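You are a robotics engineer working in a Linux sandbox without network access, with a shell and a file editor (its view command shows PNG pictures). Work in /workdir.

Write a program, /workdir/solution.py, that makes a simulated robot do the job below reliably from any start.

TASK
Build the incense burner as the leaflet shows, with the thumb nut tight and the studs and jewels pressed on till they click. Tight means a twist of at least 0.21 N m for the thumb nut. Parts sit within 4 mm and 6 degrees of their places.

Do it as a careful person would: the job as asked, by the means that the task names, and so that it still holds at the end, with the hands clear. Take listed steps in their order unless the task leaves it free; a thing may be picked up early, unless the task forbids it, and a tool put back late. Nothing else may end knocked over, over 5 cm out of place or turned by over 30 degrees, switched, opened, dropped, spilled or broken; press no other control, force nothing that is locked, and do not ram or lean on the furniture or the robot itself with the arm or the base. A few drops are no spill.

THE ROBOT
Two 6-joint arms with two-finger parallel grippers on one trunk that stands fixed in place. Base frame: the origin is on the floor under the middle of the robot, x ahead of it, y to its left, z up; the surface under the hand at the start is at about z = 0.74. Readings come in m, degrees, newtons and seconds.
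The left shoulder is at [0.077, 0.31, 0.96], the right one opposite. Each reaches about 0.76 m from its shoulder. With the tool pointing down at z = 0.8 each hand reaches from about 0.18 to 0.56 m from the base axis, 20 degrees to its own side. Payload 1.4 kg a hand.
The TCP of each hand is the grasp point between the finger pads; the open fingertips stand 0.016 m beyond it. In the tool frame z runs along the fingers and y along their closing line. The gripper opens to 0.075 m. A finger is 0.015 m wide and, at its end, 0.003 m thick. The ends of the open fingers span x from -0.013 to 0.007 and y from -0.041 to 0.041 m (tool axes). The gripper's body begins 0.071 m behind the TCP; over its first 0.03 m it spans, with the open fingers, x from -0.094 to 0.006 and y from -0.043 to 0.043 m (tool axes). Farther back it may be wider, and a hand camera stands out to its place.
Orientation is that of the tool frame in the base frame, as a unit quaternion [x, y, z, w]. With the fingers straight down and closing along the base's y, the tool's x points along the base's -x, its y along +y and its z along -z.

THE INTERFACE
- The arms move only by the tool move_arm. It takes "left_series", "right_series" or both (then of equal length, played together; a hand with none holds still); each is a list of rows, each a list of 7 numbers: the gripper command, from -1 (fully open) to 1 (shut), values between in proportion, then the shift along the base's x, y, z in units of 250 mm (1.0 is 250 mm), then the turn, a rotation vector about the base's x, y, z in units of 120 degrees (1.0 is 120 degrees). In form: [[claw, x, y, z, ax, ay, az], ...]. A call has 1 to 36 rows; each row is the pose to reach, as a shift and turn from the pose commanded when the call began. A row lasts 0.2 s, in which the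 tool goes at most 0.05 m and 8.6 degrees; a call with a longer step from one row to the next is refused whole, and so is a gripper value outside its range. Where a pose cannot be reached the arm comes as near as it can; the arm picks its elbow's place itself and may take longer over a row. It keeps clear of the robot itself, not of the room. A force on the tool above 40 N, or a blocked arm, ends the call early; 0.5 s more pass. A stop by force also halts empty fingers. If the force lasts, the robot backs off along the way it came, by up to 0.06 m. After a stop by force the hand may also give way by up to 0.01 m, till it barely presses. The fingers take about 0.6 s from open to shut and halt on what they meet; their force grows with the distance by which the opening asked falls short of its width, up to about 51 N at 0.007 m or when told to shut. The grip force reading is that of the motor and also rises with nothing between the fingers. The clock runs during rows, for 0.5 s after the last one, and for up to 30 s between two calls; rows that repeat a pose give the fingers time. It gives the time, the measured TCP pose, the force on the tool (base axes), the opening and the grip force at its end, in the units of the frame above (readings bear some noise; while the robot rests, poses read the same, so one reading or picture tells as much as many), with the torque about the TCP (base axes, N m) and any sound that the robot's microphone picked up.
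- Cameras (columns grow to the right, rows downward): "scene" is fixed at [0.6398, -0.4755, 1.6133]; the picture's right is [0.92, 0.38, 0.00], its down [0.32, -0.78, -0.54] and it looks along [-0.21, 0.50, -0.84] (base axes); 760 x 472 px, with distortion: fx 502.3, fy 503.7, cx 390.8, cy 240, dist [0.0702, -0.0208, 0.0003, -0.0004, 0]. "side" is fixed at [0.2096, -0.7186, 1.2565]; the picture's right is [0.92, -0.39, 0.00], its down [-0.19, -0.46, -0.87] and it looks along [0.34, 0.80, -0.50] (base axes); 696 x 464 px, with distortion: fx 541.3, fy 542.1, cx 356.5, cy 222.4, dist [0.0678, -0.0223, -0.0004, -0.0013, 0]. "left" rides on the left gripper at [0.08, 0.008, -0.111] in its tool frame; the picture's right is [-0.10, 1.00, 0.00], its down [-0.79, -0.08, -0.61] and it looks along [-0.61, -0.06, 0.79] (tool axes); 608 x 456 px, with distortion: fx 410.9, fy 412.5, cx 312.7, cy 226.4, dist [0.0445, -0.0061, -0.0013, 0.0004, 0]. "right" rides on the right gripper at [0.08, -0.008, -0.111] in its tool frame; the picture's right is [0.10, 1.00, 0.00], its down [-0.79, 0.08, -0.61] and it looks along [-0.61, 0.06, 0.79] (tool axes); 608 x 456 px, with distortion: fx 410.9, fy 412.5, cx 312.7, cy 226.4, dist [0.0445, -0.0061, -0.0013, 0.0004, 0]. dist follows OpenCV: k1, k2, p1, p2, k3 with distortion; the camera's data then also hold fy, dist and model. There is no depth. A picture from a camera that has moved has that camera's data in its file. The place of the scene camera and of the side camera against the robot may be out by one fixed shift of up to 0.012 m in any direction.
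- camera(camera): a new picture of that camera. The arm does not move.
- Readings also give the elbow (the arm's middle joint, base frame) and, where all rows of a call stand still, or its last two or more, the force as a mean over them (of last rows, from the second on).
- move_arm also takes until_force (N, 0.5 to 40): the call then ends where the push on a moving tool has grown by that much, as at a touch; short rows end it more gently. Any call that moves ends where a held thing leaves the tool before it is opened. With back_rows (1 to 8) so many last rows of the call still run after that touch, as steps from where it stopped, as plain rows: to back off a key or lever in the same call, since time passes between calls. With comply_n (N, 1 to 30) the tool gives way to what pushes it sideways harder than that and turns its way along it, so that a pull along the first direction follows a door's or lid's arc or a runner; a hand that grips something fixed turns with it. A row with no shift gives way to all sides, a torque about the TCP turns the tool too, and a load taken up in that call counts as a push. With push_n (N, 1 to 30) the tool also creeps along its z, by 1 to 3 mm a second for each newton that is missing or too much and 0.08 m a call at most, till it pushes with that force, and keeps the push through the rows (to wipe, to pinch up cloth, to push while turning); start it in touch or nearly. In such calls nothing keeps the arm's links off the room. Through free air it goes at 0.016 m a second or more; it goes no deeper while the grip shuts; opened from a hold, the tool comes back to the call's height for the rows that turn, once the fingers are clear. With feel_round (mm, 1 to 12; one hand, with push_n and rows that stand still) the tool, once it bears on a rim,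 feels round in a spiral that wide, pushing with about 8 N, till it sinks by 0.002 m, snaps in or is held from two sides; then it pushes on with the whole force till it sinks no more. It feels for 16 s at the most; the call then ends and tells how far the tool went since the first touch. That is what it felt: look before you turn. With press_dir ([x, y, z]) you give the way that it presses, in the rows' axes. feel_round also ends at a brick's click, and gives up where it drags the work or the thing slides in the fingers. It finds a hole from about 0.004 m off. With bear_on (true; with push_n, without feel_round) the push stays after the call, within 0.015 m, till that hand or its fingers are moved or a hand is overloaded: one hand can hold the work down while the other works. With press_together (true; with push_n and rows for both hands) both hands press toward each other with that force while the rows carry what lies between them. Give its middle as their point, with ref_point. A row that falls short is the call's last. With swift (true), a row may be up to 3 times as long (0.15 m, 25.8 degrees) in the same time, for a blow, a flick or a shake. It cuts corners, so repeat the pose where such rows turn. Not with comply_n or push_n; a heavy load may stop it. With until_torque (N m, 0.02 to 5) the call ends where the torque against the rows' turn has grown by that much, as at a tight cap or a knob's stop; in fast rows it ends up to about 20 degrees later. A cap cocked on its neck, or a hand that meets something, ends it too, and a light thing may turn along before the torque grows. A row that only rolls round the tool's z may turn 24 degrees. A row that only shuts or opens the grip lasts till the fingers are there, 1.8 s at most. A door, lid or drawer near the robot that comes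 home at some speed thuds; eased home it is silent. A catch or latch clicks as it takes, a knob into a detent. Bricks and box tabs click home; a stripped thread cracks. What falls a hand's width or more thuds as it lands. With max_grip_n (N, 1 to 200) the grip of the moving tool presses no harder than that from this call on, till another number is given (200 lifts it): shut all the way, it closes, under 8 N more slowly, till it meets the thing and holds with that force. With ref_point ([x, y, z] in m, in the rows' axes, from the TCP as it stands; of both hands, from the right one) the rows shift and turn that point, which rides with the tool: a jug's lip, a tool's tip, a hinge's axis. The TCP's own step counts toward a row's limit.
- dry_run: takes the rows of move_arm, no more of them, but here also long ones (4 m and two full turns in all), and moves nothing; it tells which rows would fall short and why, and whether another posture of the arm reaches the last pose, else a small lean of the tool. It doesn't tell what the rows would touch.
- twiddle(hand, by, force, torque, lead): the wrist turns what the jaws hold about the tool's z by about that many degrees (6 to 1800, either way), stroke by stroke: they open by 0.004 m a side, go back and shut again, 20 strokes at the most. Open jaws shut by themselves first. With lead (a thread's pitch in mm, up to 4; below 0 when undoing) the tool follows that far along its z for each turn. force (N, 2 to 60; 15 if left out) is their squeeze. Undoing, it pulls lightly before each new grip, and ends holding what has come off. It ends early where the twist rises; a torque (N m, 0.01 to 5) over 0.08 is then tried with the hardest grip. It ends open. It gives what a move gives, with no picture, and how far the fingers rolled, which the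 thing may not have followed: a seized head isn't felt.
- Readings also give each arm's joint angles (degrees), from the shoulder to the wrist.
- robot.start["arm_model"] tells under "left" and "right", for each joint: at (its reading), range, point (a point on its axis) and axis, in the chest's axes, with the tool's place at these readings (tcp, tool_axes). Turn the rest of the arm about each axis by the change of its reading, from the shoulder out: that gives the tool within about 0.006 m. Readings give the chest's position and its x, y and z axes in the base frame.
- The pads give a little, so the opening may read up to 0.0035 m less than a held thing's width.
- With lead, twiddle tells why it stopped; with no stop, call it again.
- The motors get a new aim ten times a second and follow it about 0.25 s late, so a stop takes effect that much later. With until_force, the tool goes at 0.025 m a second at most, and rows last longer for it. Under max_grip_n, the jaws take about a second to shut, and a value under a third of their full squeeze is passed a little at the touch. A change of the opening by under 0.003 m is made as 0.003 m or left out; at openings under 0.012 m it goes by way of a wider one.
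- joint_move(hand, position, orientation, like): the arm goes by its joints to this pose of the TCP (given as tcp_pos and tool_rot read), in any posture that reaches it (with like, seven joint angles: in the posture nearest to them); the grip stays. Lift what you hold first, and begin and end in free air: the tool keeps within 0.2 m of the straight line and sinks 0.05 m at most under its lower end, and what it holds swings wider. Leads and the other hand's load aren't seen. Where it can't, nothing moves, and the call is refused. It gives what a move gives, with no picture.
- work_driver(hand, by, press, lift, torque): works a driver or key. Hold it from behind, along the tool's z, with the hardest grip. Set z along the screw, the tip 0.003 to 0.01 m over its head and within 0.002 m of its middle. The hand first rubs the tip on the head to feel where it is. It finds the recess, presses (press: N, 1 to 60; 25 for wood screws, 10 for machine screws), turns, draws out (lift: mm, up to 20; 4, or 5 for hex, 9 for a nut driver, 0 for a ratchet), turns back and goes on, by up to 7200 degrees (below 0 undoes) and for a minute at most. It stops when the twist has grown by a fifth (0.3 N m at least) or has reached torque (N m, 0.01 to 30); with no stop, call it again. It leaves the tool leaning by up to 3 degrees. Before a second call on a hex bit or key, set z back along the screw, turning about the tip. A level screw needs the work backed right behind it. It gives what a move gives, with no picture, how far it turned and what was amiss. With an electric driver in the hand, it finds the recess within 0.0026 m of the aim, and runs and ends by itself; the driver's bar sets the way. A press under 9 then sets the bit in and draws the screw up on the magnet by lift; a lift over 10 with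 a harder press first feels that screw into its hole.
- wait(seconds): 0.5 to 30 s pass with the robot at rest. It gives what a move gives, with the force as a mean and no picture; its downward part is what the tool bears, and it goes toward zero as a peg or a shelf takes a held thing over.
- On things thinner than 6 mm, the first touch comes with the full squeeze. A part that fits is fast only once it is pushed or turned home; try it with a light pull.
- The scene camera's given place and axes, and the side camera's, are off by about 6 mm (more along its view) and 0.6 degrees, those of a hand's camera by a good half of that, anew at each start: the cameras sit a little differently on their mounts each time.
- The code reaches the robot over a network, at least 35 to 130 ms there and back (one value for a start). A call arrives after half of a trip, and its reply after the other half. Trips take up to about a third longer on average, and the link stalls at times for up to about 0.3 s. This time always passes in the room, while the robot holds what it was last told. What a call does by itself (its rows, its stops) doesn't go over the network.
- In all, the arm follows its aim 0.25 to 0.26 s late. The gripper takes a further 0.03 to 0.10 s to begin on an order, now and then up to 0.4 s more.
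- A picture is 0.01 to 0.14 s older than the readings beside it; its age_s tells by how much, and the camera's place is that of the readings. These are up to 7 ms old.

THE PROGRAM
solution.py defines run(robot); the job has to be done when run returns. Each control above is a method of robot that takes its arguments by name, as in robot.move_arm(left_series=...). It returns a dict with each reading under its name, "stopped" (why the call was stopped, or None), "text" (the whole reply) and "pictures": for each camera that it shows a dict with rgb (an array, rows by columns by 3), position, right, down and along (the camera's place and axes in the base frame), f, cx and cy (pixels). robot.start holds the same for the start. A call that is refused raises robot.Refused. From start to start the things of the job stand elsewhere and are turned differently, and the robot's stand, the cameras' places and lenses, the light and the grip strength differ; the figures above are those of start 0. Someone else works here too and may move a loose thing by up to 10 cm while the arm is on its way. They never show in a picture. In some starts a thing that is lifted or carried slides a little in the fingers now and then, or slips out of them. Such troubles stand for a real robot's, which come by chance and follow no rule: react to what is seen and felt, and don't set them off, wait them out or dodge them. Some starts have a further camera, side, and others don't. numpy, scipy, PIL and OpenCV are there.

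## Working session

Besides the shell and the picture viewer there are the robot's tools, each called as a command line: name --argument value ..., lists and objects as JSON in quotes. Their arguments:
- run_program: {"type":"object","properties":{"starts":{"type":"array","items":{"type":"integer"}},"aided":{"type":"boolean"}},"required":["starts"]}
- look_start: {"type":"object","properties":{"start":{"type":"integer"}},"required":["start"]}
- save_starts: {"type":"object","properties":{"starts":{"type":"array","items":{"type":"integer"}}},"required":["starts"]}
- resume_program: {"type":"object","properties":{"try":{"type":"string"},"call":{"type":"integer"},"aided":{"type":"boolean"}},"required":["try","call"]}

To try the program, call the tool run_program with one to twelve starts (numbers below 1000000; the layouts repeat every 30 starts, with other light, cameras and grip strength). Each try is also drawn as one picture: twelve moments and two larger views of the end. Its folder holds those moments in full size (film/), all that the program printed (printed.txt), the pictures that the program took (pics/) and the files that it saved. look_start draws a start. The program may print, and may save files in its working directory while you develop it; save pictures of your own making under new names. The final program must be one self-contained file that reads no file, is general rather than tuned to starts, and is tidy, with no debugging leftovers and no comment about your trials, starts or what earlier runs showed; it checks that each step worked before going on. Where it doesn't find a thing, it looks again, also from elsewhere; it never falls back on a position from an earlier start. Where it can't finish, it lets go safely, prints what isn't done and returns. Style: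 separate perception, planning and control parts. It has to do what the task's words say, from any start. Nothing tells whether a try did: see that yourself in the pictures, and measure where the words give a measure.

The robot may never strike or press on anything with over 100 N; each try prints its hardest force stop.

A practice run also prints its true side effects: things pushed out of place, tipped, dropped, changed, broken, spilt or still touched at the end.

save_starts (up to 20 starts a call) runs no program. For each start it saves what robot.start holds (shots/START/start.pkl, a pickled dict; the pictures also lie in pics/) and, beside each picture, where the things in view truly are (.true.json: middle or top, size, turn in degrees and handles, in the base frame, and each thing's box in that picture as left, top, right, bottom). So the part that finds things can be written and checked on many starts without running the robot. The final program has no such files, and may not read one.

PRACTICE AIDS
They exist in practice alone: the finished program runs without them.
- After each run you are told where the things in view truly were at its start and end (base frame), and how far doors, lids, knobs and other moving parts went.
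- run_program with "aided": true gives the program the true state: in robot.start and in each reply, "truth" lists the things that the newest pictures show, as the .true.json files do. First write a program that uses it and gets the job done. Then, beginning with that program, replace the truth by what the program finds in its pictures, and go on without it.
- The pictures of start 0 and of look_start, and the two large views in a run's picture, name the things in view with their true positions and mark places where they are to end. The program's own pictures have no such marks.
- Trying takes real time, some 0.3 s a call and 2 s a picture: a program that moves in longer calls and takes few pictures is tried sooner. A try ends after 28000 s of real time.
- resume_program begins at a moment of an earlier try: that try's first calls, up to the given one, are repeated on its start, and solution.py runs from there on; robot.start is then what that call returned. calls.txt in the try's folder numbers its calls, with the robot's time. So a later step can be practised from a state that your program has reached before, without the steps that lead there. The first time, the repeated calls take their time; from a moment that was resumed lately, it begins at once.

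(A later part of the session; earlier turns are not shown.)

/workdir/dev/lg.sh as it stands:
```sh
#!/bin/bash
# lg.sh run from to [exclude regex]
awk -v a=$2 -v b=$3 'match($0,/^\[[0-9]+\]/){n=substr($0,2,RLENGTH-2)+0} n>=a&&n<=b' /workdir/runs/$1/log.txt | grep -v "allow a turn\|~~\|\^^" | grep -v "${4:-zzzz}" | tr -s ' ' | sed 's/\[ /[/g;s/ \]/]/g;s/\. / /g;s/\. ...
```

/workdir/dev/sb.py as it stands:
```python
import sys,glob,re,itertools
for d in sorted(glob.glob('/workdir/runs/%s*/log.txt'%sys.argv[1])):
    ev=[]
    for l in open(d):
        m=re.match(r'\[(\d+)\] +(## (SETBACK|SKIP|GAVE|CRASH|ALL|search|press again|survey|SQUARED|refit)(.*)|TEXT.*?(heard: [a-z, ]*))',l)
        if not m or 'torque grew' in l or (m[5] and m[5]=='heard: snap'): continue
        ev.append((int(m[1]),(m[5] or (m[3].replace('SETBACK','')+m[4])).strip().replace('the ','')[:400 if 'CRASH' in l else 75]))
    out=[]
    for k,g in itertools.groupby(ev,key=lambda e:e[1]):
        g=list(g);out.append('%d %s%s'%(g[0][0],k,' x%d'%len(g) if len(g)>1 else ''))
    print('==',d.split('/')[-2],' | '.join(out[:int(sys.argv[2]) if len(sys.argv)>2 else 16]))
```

run_program --starts '[181,187,189,192,193,194,195,196,197,198,199,200]'

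```text
start 181: the program ran to its end; ended at 1567 s after 1062 calls; force stops 0; side effects: none; picture: runs/035_start181/film.png
truly, at the start (base frame, m): burner foot middle [0.5, -0.032, 0.822], turned -90.0 degrees; brass band middle [0.386, 0.093, 0.745], turned 18.0 degrees; turned bead middle [0.527, 0.353, 0.756], turned -29.0 degrees; brass band middle [0.645, 0.02, 0.745], turned -134.0 degrees; flared neck middle [0.359, 0.167, 0.752], turned 165.0 degrees; square capital middle [0.56, 0.126, 0.753], turned -173.0 degrees; thick washer middle [0.515, 0.209, 0.743], turned -56.0 degrees; burner body middle [0.583, -0.25, 0.79], turned -73.0 degrees; brass liner middle [0.734, -0.405, 0.758], turned 56.0 degrees; iron grate middle [0.625, -0.055, 0.75], turned 143.0 degrees; pierced lid middle [0.465, -0.18, 0.766], turned -91.0 degrees; thumb nut middle [0.377, 0.241, 0.747], turned -164.0 degrees; brass corner stud middle [0.333, -0.264, 0.749], turned -131.0 degrees; red jewel middle [0.61, -0.142, 0.746], turned -90.0 degrees; brass corner stud middle [0.409, -0.431, 0.749], turned 20.0 degrees; red jewel middle [0.454, 0.167, 0.746], turned -175.0 degrees
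truly, at the end (base frame, m): burner foot middle [0.379, 0.031, 0.822], turned -89.0 degrees; brass band middle [0.379, 0.031, 0.789], turned -132.0 degrees; turned bead middle [0.38, 0.031, 0.81], turned -99.0 degrees; brass band middle [0.379, 0.031, 0.831], turned -154.0 degrees; flared neck middle [0.379, 0.031, 0.848], turned 152.0 degrees; square capital middle [0.379, 0.031, 0.872], turned -179.0 degrees; thick washer middle [0.379, 0.032, 0.888], turned -94.0 degrees; burner body middle [0.379, 0.032, 0.919], turned 0.0 degrees; brass liner middle [0.38, 0.031, 0.944], turned -179.0 degrees; iron grate middle [0.38, 0.03, 0.94], turned -157.0 degrees; pierced lid middle [0.378, 0.031, 0.981], turned -90.0 degrees; brass corner stud middle [0.322, -0.027, 0.761], turned -17.0 degrees; red jewel middle [0.38, -0.006, 0.776], turned -140.0 degrees; brass corner stud middle [0.438, -0.026, 0.762], turned 63.0 degrees; red jewel middle [0.342, 0.031, 0.776], turned 58.0 degrees; brass corner stud middle [0.321, 0.089, 0.761], turned 178.0 degrees

start 187: the program ran to its end; ended at 1534 s after 996 calls; force stops 0; side effects: none; picture: runs/035_start187/film.png
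truly, at the start (base frame, m): burner foot middle [0.5, 0.018, 0.822], turned -90.0 degrees; brass band middle [0.441, 0.268, 0.745], turned -133.0 degrees; turned bead middle [0.53, 0.139, 0.756], turned 32.0 degrees; brass band middle [0.421, 0.15, 0.745], turned 145.0 degrees; flared neck middle [0.473, 0.369, 0.752], turned 53.0 degrees; square capital middle [0.555, 0.253, 0.753], turned -62.0 degrees; thick washer middle [0.668, -0.02, 0.743], turned -11.0 degrees; burner body middle [0.589, -0.153, 0.79], turned 39.0 degrees; brass liner middle [0.485, -0.413, 0.758], turned 26.0 degrees; iron grate middle [0.298, -0.175, 0.75], turned 103.0 degrees; pierced lid middle [0.475, -0.158, 0.766], turned -166.0 degrees; thumb nut middle [0.351, 0.127, 0.747], turned -65.0 degrees; brass corner stud middle [0.612, -0.338, 0.749], turned 106.0 degrees; red jewel middle [0.329, 0.245, 0.746], turned 113.0 degrees; brass corner stud middle [0.459, -0.244, 0.749], turned 149.0 degrees; red jewel middle [0.391, 0.064, 0.746], turned -79.0 degrees
truly, at the end (base frame, m): burner foot middle [0.363, -0.016, 0.822], turned -90.0 degrees; brass band middle [0.363, -0.017, 0.831], turned -148.0 degrees; turned bead middle [0.364, -0.016, 0.81], turned 173.0 degrees; brass band middle [0.364, -0.016, 0.789], turned -43.0 degrees; square capital middle [0.363, -0.016, 0.872], turned -179.0 degrees; thick washer middle [0.364, -0.016, 0.888], turned -2.0 degrees; burner body middle [0.362, -0.018, 0.919], turned 91.0 degrees; brass liner middle [0.361, -0.017, 0.944], turned 1.0 degrees; iron grate middle [0.36, -0.017, 0.94], turned 105.0 degrees; pierced lid middle [0.36, -0.017, 0.981], turned -179.0 degrees; thumb nut middle [0.363, -0.016, 0.899], turned -100.0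 degrees; brass corner stud middle [0.421, -0.074, 0.762], turned -114.0 degrees; red jewel middle [0.325, -0.016, 0.776], turned 170.0 degrees; brass corner stud middle [0.305, 0.042, 0.761], turned 139.0 degrees; red jewel middle [0.363, 0.021, 0.776], turned -3.0 degrees; brass corner stud middle [0.421, 0.042, 0.761], turned 76.0 degrees

start 189: the program ran to its end; ended at 1556 s after 1015 calls; force stops 0; side effects: none; picture: runs/035_start189/film.png
truly, at the start (base frame, m): burner foot middle [0.532, 0.075, 0.822], turned 72.0 degrees; brass band middle [0.328, 0.464, 0.745], turned -146.0 degrees; turned bead middle [0.425, 0.387, 0.756], turned -173.0 degrees; brass band middle [0.584, 0.482, 0.745], turned 14.0 degrees; flared neck middle [0.656, 0.347, 0.752], turned 65.0 degrees; square capital middle [0.582, 0.231, 0.753], turned -105.0 degrees; thick washer middle [0.439, 0.231, 0.743], turned 123.0 degrees; burner body middle [0.643, -0.101, 0.79], turned -105.0 degrees; brass liner middle [0.605, -0.319, 0.758], turned -39.0 degrees; iron grate middle [0.479, -0.246, 0.75], turned 95.0 degrees; pierced lid middle [0.487, -0.345, 0.766], turned -153.0 degrees; thumb nut middle [0.524, 0.341, 0.747], turned 148.0 degrees; brass corner stud middle [0.488, -0.039, 0.749], turned 180.0 degrees; red jewel middle [0.429, 0.321, 0.746], turned 170.0 degrees; brass corner stud middle [0.398, 0.066, 0.749], turned -49.0 degrees; red jewel middle [0.295, 0.222, 0.746], turned -143.0 degrees
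truly, at the end (base frame, m): burner foot middle [0.366, 0.06, 0.822], turned 0.0 degrees; brass band middle [0.366, 0.061, 0.789], turned -133.0 degrees; turned bead middle [0.365, 0.061, 0.81], turned 37.0 degrees; brass band middle [0.366, 0.06, 0.831], turned -44.0 degrees; flared neck middle [0.366, 0.06, 0.848], turned 27.0 degrees; square capital middle [0.366, 0.061, 0.872], turned -89.0 degrees; thick washer middle [0.365, 0.061, 0.888], turned 100.0 degrees; burner body middle [0.365, 0.062, 0.919], turned 1.0 degrees; brass liner middle [0.365, 0.062, 0.944], turned 92.0 degrees; iron grate middle [0.365, 0.062, 0.94], turned 142.0 degrees; pierced lid middle [0.366, 0.06, 0.981], turned -89.0 degrees; thumb nut middle [0.366, 0.06, 0.899], turned 99.0 degrees; brass corner stud middle [0.423, 0.002, 0.761], turned 129.0 degrees; red jewel middle [0.328, 0.061, 0.776], turned 26.0 degrees; brass corner stud middle [0.307, 0.003, 0.761], turned 9.0 degrees; red jewel middle [0.366, 0.098, 0.776], turned -126.0 degrees

start 192: the program ran to its end; ended at 1698 s after 1179 calls; force stops 0; side effects: none; picture: runs/035_start192/film.png
truly, at the start (base frame, m): burner foot middle [0.5, 0.018, 0.822], turned -90.0 degrees; brass band middle [0.473, -0.176, 0.745], turned 30.0 degrees; turned bead middle [0.401, 0.245, 0.756], turned -101.0 degrees; brass band middle [0.322, -0.067, 0.745], turned 89.0 degrees; flared neck middle [0.713, 0.318, 0.752], turned 110.0 degrees; square capital middle [0.625, 0.158, 0.753], turned -101.0 degrees; thick washer middle [0.326, 0.041, 0.743], turned 178.0 degrees; burner body middle [0.605, -0.146, 0.79], turned -102.0 degrees; brass liner middle [0.595, -0.265, 0.758], turned 97.0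 degrees; iron grate middle [0.574, -0.42, 0.75], turned 134.0 degrees; pierced lid middle [0.629, 0.011, 0.766], turned -159.0 degrees; thumb nut middle [0.506, 0.188, 0.747], turned -10.0 degrees; brass corner stud middle [0.482, 0.123, 0.749], turned -6.0 degrees; red jewel middle [0.533, 0.331, 0.746], turned -166.0 degrees; brass corner stud middle [0.358, -0.003, 0.749], turned 50.0 degrees; red jewel middle [0.402, -0.054, 0.746], turned 120.0 degrees
truly, at the end (base frame, m): burner foot middle [0.374, -0.013, 0.822], turned 180.0 degrees; brass band middle [0.374, -0.013, 0.831], turned 90.0 degrees; turned bead middle [0.373, -0.012, 0.81], turned 139.0 degrees; brass band middle [0.374, -0.013, 0.789], turned -123.0 degrees; flared neck middle [0.374, -0.013, 0.848], turned 56.0 degrees; square capital middle [0.374, -0.013, 0.872], turned -180.0 degrees; thick washer middle [0.375, -0.013, 0.888], turned 162.0 degrees; burner body middle [0.375, -0.014, 0.919], turned -90.0 degrees; brass liner middle [0.374, -0.013, 0.944], turned 91.0 degrees; iron grate middle [0.374, -0.013, 0.94], turned -166.0 degrees; pierced lid middle [0.373, -0.011, 0.981], turned -179.0 degrees; thumb nut middle [0.374, -0.013, 0.899], turned -23.0 degrees; brass corner stud middle [0.316, -0.071, 0.761], turned 140.0 degrees; red jewel middle [0.336, -0.013, 0.776], turned 63.0 degrees; brass corner stud middle [0.432, -0.071, 0.762], turned 24.0 degrees; red jewel middle [0.411, -0.013, 0.776], turned 30.0 degrees

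start 193: the program ran to its end; ended at 1461 s after 1009 calls; force stops 0; side effects: none; picture: runs/035_start193/film.png
truly, at the start (base frame, m): burner foot middle [0.5, 0.018, 0.822], turned -90.0 degrees; brass band middle [0.56, 0.15, 0.745], turned -133.0 degrees; turned bead middle [0.381, 0.25, 0.756], turned 134.0 degrees; brass band middle [0.608, 0.387, 0.745], turned -63.0 degrees; flared neck middle [0.596, 0.27, 0.752], turned -157.0 degrees; square capital middle [0.451, 0.432, 0.753], turned 85.0 degrees; thick washer middle [0.353, 0.145, 0.743], turned -39.0 degrees; burner body middle [0.623, -0.167, 0.79], turned -83.0 degrees; brass liner middle [0.588, -0.313, 0.758], turned 100.0 degrees; iron grate middle [0.319, -0.226, 0.75], turned 117.0 degrees; pierced lid middle [0.438, -0.362, 0.766], turned -85.0 degrees; thumb nut middle [0.375, 0.328, 0.747], turned 5.0 degrees; brass corner stud middle [0.614, 0.084, 0.749], turned 110.0 degrees; red jewel middle [0.605, 0.013, 0.746], turned 29.0 degrees; brass corner stud middle [0.499, -0.27, 0.749], turned -25.0 degrees; red jewel middle [0.658, -0.059, 0.746], turned -76.0 degrees
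truly, at the end (base frame, m): burner foot middle [0.375, -0.011, 0.822], turned -180.0 degrees; brass band middle [0.376, -0.011, 0.789], turned 48.0 degrees; turned bead middle [0.374, -0.011, 0.81], turned -5.0 degrees; brass band middle [0.375, -0.01, 0.831], turned -79.0 degrees; flared neck middle [0.375, -0.012, 0.848], turned 157.0 degrees; square capital middle [0.375, -0.011, 0.872], turned 90.0 degrees; thick washer middle [0.376, -0.011, 0.888], turned -63.0 degrees; burner body middle [0.375, -0.01, 0.919], turned -90.0 degrees; brass liner middle [0.375, -0.011, 0.944], turned 90.0 degrees; iron grate middle [0.374, -0.011, 0.94], turned 118.0 degrees; pierced lid middle [0.376, -0.01, 0.981], turned 0.0 degrees; thumb nut middle [0.375, -0.011, 0.899], turned -31.0 degrees; brass corner stud middle [0.433, 0.047, 0.762], turned 19.0 degrees; red jewel middle [0.413, -0.011, 0.776], turned -20.0 degrees; brass corner stud middle [0.433, -0.069, 0.761], turned 116.0 degrees; red jewel middle [0.375, 0.027, 0.776], turned -12.0 degrees

start 194: the program ran to its end; ended at 1801 s after 1171 calls; force stops 0; side effects: none; picture: runs/035_start194/film.png
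truly, at the start (base frame, m): burner foot middle [0.5, 0.068, 0.822], turned -90.0 degrees; brass band middle [0.549, 0.289, 0.745], turned -155.0 degrees; turned bead middle [0.319, 0.404, 0.756], turned 169.0 degrees; brass band middle [0.417, 0.266, 0.745], turned 1.0 degrees; flared neck middle [0.359, 0.162, 0.752], turned 53.0 degrees; square capital middle [0.499, 0.47, 0.753], turned 12.0 degrees; thick washer middle [0.489, 0.205, 0.743], turned -5.0 degrees; burner body middle [0.608, -0.087, 0.79], turned -84.0 degrees; brass liner middle [0.503, -0.324, 0.758], turned 79.0 degrees; iron grate middle [0.636, -0.22, 0.75], turned -148.0 degrees; pierced lid middle [0.488, -0.092, 0.766], turned -95.0 degrees; thumb nut middle [0.518, 0.378, 0.747], turned 53.0 degrees; brass corner stud middle [0.469, -0.209, 0.749], turned -178.0 degrees; red jewel middle [0.388, -0.015, 0.746], turned -27.0 degrees; brass corner stud middle [0.653, 0.092, 0.749], turned 51.0 degrees; red jewel middle [0.606, 0.073, 0.746], turned -5.0 degrees
truly, at the end (base frame, m): burner foot middle [0.369, 0.061, 0.822], turned -180.0 degrees; brass band middle [0.369, 0.06, 0.831], turned 176.0 degrees; turned bead middle [0.369, 0.06, 0.81], turned -168.0 degrees; brass band middle [0.37, 0.061, 0.789], turned -147.0 degrees; flared neck middle [0.369, 0.061, 0.848], turned 23.0 degrees; square capital middle [0.369, 0.061, 0.872], turned 1.0 degrees; thick washer middle [0.369, 0.061, 0.888], turned -32.0 degrees; burner body middle [0.37, 0.062, 0.919], turned -89.0 degrees; brass liner middle [0.37, 0.062, 0.944], turned -179.0 degrees; iron grate middle [0.369, 0.06, 0.94], turned -102.0 degrees; pierced lid middle [0.369, 0.061, 0.981], turned -89.0 degrees; thumb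 nut middle [0.369, 0.061, 0.899], turned -5.0 degrees; brass corner stud middle [0.428, 0.003, 0.762], turned -68.0 degrees; red jewel middle [0.37, 0.023, 0.776], turned -104.0 degrees; brass corner stud middle [0.311, 0.118, 0.762], turned 6.0 degrees; red jewel middle [0.369, 0.098, 0.776], turned 86.0 degrees

start 195: the program ran to its end; ended at 1538 s after 1062 calls; force stops 0; side effects: none; picture: runs/035_start195/film.png
truly, at the start (base frame, m): burner foot middle [0.5, -0.032, 0.822], turned -90.0 degrees; brass band middle [0.371, -0.012, 0.745], turned 37.0 degrees; turned bead middle [0.629, 0.247, 0.756], turned -35.0 degrees; brass band middle [0.355, 0.068, 0.745], turned 93.0 degrees; flared neck middle [0.316, 0.274, 0.752], turned 95.0 degrees; square capital middle [0.562, 0.11, 0.753], turned -106.0 degrees; thick washer middle [0.509, 0.2, 0.743], turned -104.0 degrees; burner body middle [0.642, -0.252, 0.79], turned 4.0 degrees; brass liner middle [0.485, -0.428, 0.758], turned -170.0 degrees; iron grate middle [0.523, -0.278, 0.75], turned 27.0 degrees; pierced lid middle [0.306, -0.125, 0.766], turned 84.0 degrees; thumb nut middle [0.569, 0.365, 0.747], turned 124.0 degrees; brass corner stud middle [0.4, 0.134, 0.749], turned -54.0 degrees; red jewel middle [0.643, 0.074, 0.746], turned -31.0 degrees; brass corner stud middle [0.296, -0.185, 0.749], turned 52.0 degrees; red jewel middle [0.5, -0.131, 0.746], turned 60.0 degrees
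truly, at the end (base frame, m): burner foot middle [0.359, 0.045, 0.822], turned -91.0 degrees; brass band middle [0.359, 0.045, 0.789], turned 164.0 degrees; turned bead middle [0.359, 0.046, 0.81], turned -65.0 degrees; brass band middle [0.358, 0.044, 0.831], turned 153.0 degrees; flared neck middle [0.359, 0.044, 0.848], turned 65.0 degrees; square capital middle [0.359, 0.045, 0.872], turned -91.0 degrees; thick washer middle [0.358, 0.045, 0.888], turned -130.0 degrees; burner body middle [0.359, 0.045, 0.919], turned 89.0 degrees; brass liner middle [0.359, 0.045, 0.944], turned -90.0 degrees; iron grate middle [0.36, 0.043, 0.94], turned 72.0 degrees; pierced lid middle [0.359, 0.045, 0.981], turned 89.0 degrees; thumb nut middle [0.359, 0.045, 0.899], turned 65.0 degrees; brass corner stud middle [0.3, -0.012, 0.761], turned 103.0 degrees; red jewel middle [0.359, 0.082, 0.776], turned -27.0 degrees; brass corner stud middle [0.416, -0.014, 0.761], turned 100.0 degrees; red jewel middle [0.396, 0.044, 0.776], turned -16.0 degrees

start 196: the program ran to its end; ended at 1578 s after 1029 calls; force stops 0; side effects: none; picture: runs/035_start196/film.png
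truly, at the start (base frame, m): burner foot middle [0.5, 0.018, 0.822], turned -90.0 degrees; brass band middle [0.542, 0.468, 0.745], turned -167.0 degrees; turned bead middle [0.372, 0.202, 0.756], turned 17.0 degrees; brass band middle [0.34, 0.386, 0.745], turned 153.0 degrees; flared neck middle [0.632, 0.404, 0.752], turned 2.0 degrees; square capital middle [0.616, 0.199, 0.753], turned -121.0 degrees; thick washer middle [0.366, 0.269, 0.743], turned -127.0 degrees; burner body middle [0.599, -0.129, 0.79], turned 117.0 degrees; brass liner middle [0.65, -0.308, 0.758], turned -173.0 degrees; iron grate middle [0.488, -0.229, 0.75], turned 19.0 degrees; pierced lid middle [0.635, -0.007, 0.766], turned 47.0 degrees; thumb nut middle [0.504, 0.292, 0.747], turned 99.0 degrees; brass corner stud middle [0.425, -0.312, 0.749], turned 38.0 degrees; red jewel middle [0.342, 0.13, 0.746], turned 178.0 degrees; brass corner stud middle [0.383, 0.01, 0.749], turned -175.0 degrees; red jewel middle [0.489, 0.194, 0.746], turned -40.0 degrees
truly, at the end (base frame, m): burner foot middle [0.365, 0.042, 0.822], turned 180.0 degrees; brass band middle [0.364, 0.041, 0.831], turned 148.0 degrees; turned bead middle [0.365, 0.042, 0.81], turned -99.0 degrees; brass band middle [0.366, 0.042, 0.789], turned 7.0 degrees; flared neck middle [0.364, 0.041, 0.847], turned -59.0 degrees; square capital middle [0.365, 0.042, 0.872], turned -90.0 degrees; thick washer middle [0.365, 0.041, 0.888], turned -169.0 degrees; burner body middle [0.366, 0.042, 0.919], turned -180.0 degrees; brass liner middle [0.362, 0.042, 0.944], turned -91.0 degrees; iron grate middle [0.363, 0.043, 0.94], turned 63.0 degrees; pierced lid middle [0.362, 0.04, 0.981], turned 89.0 degrees; thumb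 nut middle [0.365, 0.042, 0.899], turned 44.0 degrees; brass corner stud middle [0.423, 0.099, 0.762], turned 16.0 degrees; red jewel middle [0.327, 0.042, 0.776], turned 69.0 degrees; brass corner stud middle [0.307, 0.1, 0.762], turned -119.0 degrees; red jewel middle [0.402, 0.041, 0.776], turned -147.0 degrees

start 197: the program ran to its end; ended at 1117 s after 792 calls; force stops 0; side effects: none; picture: runs/035_start197/film.png
truly, at the start (base frame, m): burner foot middle [0.5, 0.218, 0.822], turned -90.0 degrees; brass band middle [0.49, 0.509, 0.745], turned -76.0 degrees; turned bead middle [0.304, 0.479, 0.756], turned 91.0 degrees; brass band middle [0.59, 0.644, 0.745], turned -79.0 degrees; flared neck middle [0.569, 0.505, 0.752], turned 2.0 degrees; square capital middle [0.5, 0.388, 0.753], turned -98.0 degrees; thick washer middle [0.667, 0.466, 0.743], turned 113.0 degrees; burner body middle [0.565, 0.071, 0.79], turned -104.0 degrees; brass liner middle [0.671, -0.126, 0.758], turned -149.0 degrees; iron grate middle [0.514, -0.068, 0.75], turned 86.0 degrees; pierced lid middle [0.339, 0.221, 0.766], turned 91.0 degrees; thumb nut middle [0.399, 0.626, 0.747], turned -108.0 degrees; brass corner stud middle [0.419, 0.442, 0.749], turned 31.0 degrees; red jewel middle [0.58, 0.321, 0.746], turned 144.0 degrees; brass corner stud middle [0.42, -0.12, 0.749], turned 24.0 degrees; red jewel middle [0.333, -0.055, 0.746], turned 90.0 degrees
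truly, at the end (base frame, m): burner foot middle [0.374, -0.156, 0.822], turned -89.0 degrees; brass band middle [0.442, 0.288, 0.745], turned -70.0 degrees; turned bead middle [0.304, 0.479, 0.756], turned 91.0 degrees; brass band middle [0.59, 0.644, 0.745], turned -79.0 degrees; flared neck middle [0.569, 0.505, 0.752], turned 2.0 degrees; square capital middle [0.5, 0.388, 0.753], turned -98.0 degrees; thick washer middle [0.667, 0.466, 0.743], turned 113.0 degrees; burner body middle [0.565, 0.071, 0.79], turned -105.0 degrees; brass liner middle [0.671, -0.126, 0.758], turned -149.0 degrees; iron grate middle [0.514, -0.068, 0.75], turned 86.0 degrees; pierced lid middle [0.339, 0.221, 0.766], turned 91.0 degrees; thumb nut middle [0.399, 0.626, 0.747], turned -108.0 degrees; brass corner stud middle [0.43, -0.096, 0.762], turned -156.0 degrees; red jewel middle [0.373, -0.118, 0.776], turned 163.0 degrees; brass corner stud middle [0.314, -0.099, 0.761], turned -18.0 degrees; red jewel middle [0.336, -0.157, 0.776], turned -174.0 degrees

start 198: the program ran to its end; ended at 1598 s after 1085 calls; force stops 0; side effects: none; picture: runs/035_start198/film.png
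truly, at the start (base frame, m): burner foot middle [0.491, 0.079, 0.822], turned -96.0 degrees; brass band middle [0.351, 0.212, 0.745], turned -45.0 degrees; turned bead middle [0.353, -0.008, 0.756], turned -122.0 degrees; brass band middle [0.565, -0.077, 0.745], turned 12.0 degrees; flared neck middle [0.464, 0.289, 0.752], turned 25.0 degrees; square capital middle [0.635, 0.132, 0.753], turned -87.0 degrees; thick washer middle [0.495, 0.191, 0.743], turned -19.0 degrees; burner body middle [0.563, -0.273, 0.79], turned -96.0 degrees; brass liner middle [0.654, -0.415, 0.758], turned -158.0 degrees; iron grate middle [0.435, -0.071, 0.75], turned -40.0 degrees; pierced lid middle [0.354, -0.123, 0.766], turned 178.0 degrees; thumb nut middle [0.557, 0.221, 0.747], turned 145.0 degrees; brass corner stud middle [0.682, -0.258, 0.749], turned -21.0 degrees; red jewel middle [0.609, 0.228, 0.746], turned 125.0 degrees; brass corner stud middle [0.561, -0.426, 0.749], turned 72.0 degrees; red jewel middle [0.382, -0.297, 0.746], turned -115.0 degrees
truly, at the end (base frame, m): burner foot middle [0.366, 0.062, 0.822], turned 180.0 degrees; brass band middle [0.366, 0.062, 0.789], turned -165.0 degrees; turned bead middle [0.367, 0.062, 0.81], turned 152.0 degrees; brass band middle [0.366, 0.062, 0.831], turned 29.0 degrees; flared neck middle [0.366, 0.061, 0.848], turned -4.0 degrees; square capital middle [0.366, 0.062, 0.872], turned -90.0 degrees; thick washer middle [0.367, 0.061, 0.888], turned -44.0 degrees; burner body middle [0.367, 0.06, 0.919], turned -90.0 degrees; brass liner middle [0.367, 0.061, 0.944], turned 0.0 degrees; iron grate middle [0.366, 0.058, 0.94], turned -10.0 degrees; pierced lid middle [0.366, 0.06, 0.981], turned 180.0 degrees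; thumb nut middle [0.366, 0.062, 0.899], turned -82.0 degrees; brass corner stud middle [0.309, 0.12, 0.761], turned -81.0 degrees; red jewel middle [0.366, 0.099, 0.776], turned 171.0 degrees; brass corner stud middle [0.308, 0.004, 0.762], turned 68.0 degrees; red jewel middle [0.366, 0.024, 0.776], turned -125.0 degrees

start 199: the program ran to its end; ended at 1565 s after 1083 calls; force stops 0; side effects: none; picture: runs/035_start199/film.png
truly, at the start (base frame, m): burner foot middle [0.5, 0.018, 0.822], turned -90.0 degrees; brass band middle [0.617, -0.016, 0.745], turned 31.0 degrees; turned bead middle [0.305, 0.138, 0.756], turned 136.0 degrees; brass band middle [0.436, 0.429, 0.745], turned 40.0 degrees; flared neck middle [0.651, 0.306, 0.752], turned -16.0 degrees; square capital middle [0.615, 0.162, 0.753], turned -38.0 degrees; thick washer middle [0.448, 0.186, 0.743], turned 136.0 degrees; burner body middle [0.617, -0.146, 0.79], turned -98.0 degrees; brass liner middle [0.631, -0.292, 0.758], turned -12.0 degrees; iron grate middle [0.43, -0.311, 0.75], turned -93.0 degrees; pierced lid middle [0.479, -0.22, 0.766], turned 21.0 degrees; thumb nut middle [0.412, 0.28, 0.747], turned -60.0 degrees; brass corner stud middle [0.443, -0.111, 0.749], turned 153.0 degrees; red jewel middle [0.481, 0.238, 0.746], turned -116.0 degrees; brass corner stud middle [0.33, -0.302, 0.749], turned 154.0 degrees; red jewel middle [0.342, 0.224, 0.746], turned -88.0 degrees
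truly, at the end (base frame, m): burner foot middle [0.362, 0.07, 0.822], turned 179.0 degrees; brass band middle [0.363, 0.069, 0.831], turned 60.0 degrees; turned bead middle [0.363, 0.07, 0.81], turned 30.0 degrees; brass band middle [0.363, 0.069, 0.789], turned 159.0 degrees; flared neck middle [0.362, 0.069, 0.848], turned -62.0 degrees; square capital middle [0.362, 0.07, 0.872], turned 0.0 degrees; thick washer middle [0.362, 0.07, 0.888], turned 108.0 degrees; burner body middle [0.361, 0.07, 0.919], turned -90.0 degrees; brass liner middle [0.362, 0.068, 0.944], turned 91.0 degrees; iron grate middle [0.361, 0.068, 0.94], turned -47.0 degrees; pierced lid middle [0.363, 0.068, 0.981], turned 90.0 degrees; thumb nut middle [0.362, 0.07, 0.899], turned 154.0 degrees; brass corner stud middle [0.305, 0.128, 0.761], turned -30.0 degrees; red jewel middle [0.4, 0.069, 0.776], turned 143.0 degrees; brass corner stud middle [0.421, 0.127, 0.762], turned 168.0 degrees; red jewel middle [0.362, 0.032, 0.776], turned -164.0 degrees

start 200: the program ran to its end; ended at 1634 s after 1091 calls; force stops 0; side effects: none; picture: runs/035_start200/film.png
truly, at the start (base frame, m): burner foot middle [0.5, -0.082, 0.822], turned -90.0 degrees; brass band middle [0.525, -0.2, 0.745], turned -93.0 degrees; turned bead middle [0.388, 0.299, 0.756], turned 147.0 degrees; brass band middle [0.37, -0.053, 0.745], turned -6.0 degrees; flared neck middle [0.333, 0.031, 0.752], turned 30.0 degrees; square capital middle [0.551, 0.11, 0.753], turned 33.0 degrees; thick washer middle [0.321, 0.21, 0.743], turned -105.0 degrees; burner body middle [0.637, -0.268, 0.79], turned -87.0 degrees; brass liner middle [0.699, -0.396, 0.758], turned -152.0 degrees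; iron grate middle [0.368, -0.443, 0.75], turned 80.0 degrees; pierced lid middle [0.474, -0.296, 0.766], turned -142.0 degrees; thumb nut middle [0.604, -0.13, 0.747], turned -82.0 degrees; brass corner stud middle [0.33, -0.299, 0.749], turned 125.0 degrees; red jewel middle [0.291, 0.096, 0.746], turned 69.0 degrees; brass corner stud middle [0.305, -0.104, 0.749], turned 112.0 degrees; red jewel middle [0.52, 0.283, 0.746], turned 152.0 degrees
truly, at the end (base frame, m): burner foot middle [0.363, -0.038, 0.822], turned 1.0 degrees; brass band middle [0.364, -0.038, 0.831], turned -121.0 degrees; turned bead middle [0.364, -0.039, 0.81], turned -154.0 degrees; brass band middle [0.363, -0.037, 0.789], turned -155.0 degrees; flared neck middle [0.364, -0.038, 0.847], turned 30.0 degrees; square capital middle [0.363, -0.038, 0.872], turned 91.0 degrees; thick washer middle [0.364, -0.038, 0.888], turned -130.0 degrees; burner body middle [0.364, -0.037, 0.919], turned 1.0 degrees; brass liner middle [0.364, -0.036, 0.944], turned -178.0 degrees; iron grate middle [0.363, -0.037, 0.94], turned 127.0 degrees; pierced lid middle [0.364, -0.035, 0.981], turned -88.0 degrees; thumb nut middle [0.363, -0.038, 0.899], turned -131.0 degrees; brass corner stud middle [0.306, -0.096, 0.762], turned 72.0 degrees; red jewel middle [0.401, -0.037, 0.776], turned 105.0 degrees; brass corner stud middle [0.305, 0.02, 0.761], turned -82.0 degrees; red jewel middle [0.326, -0.038, 0.776], turned -148.0 degrees
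```

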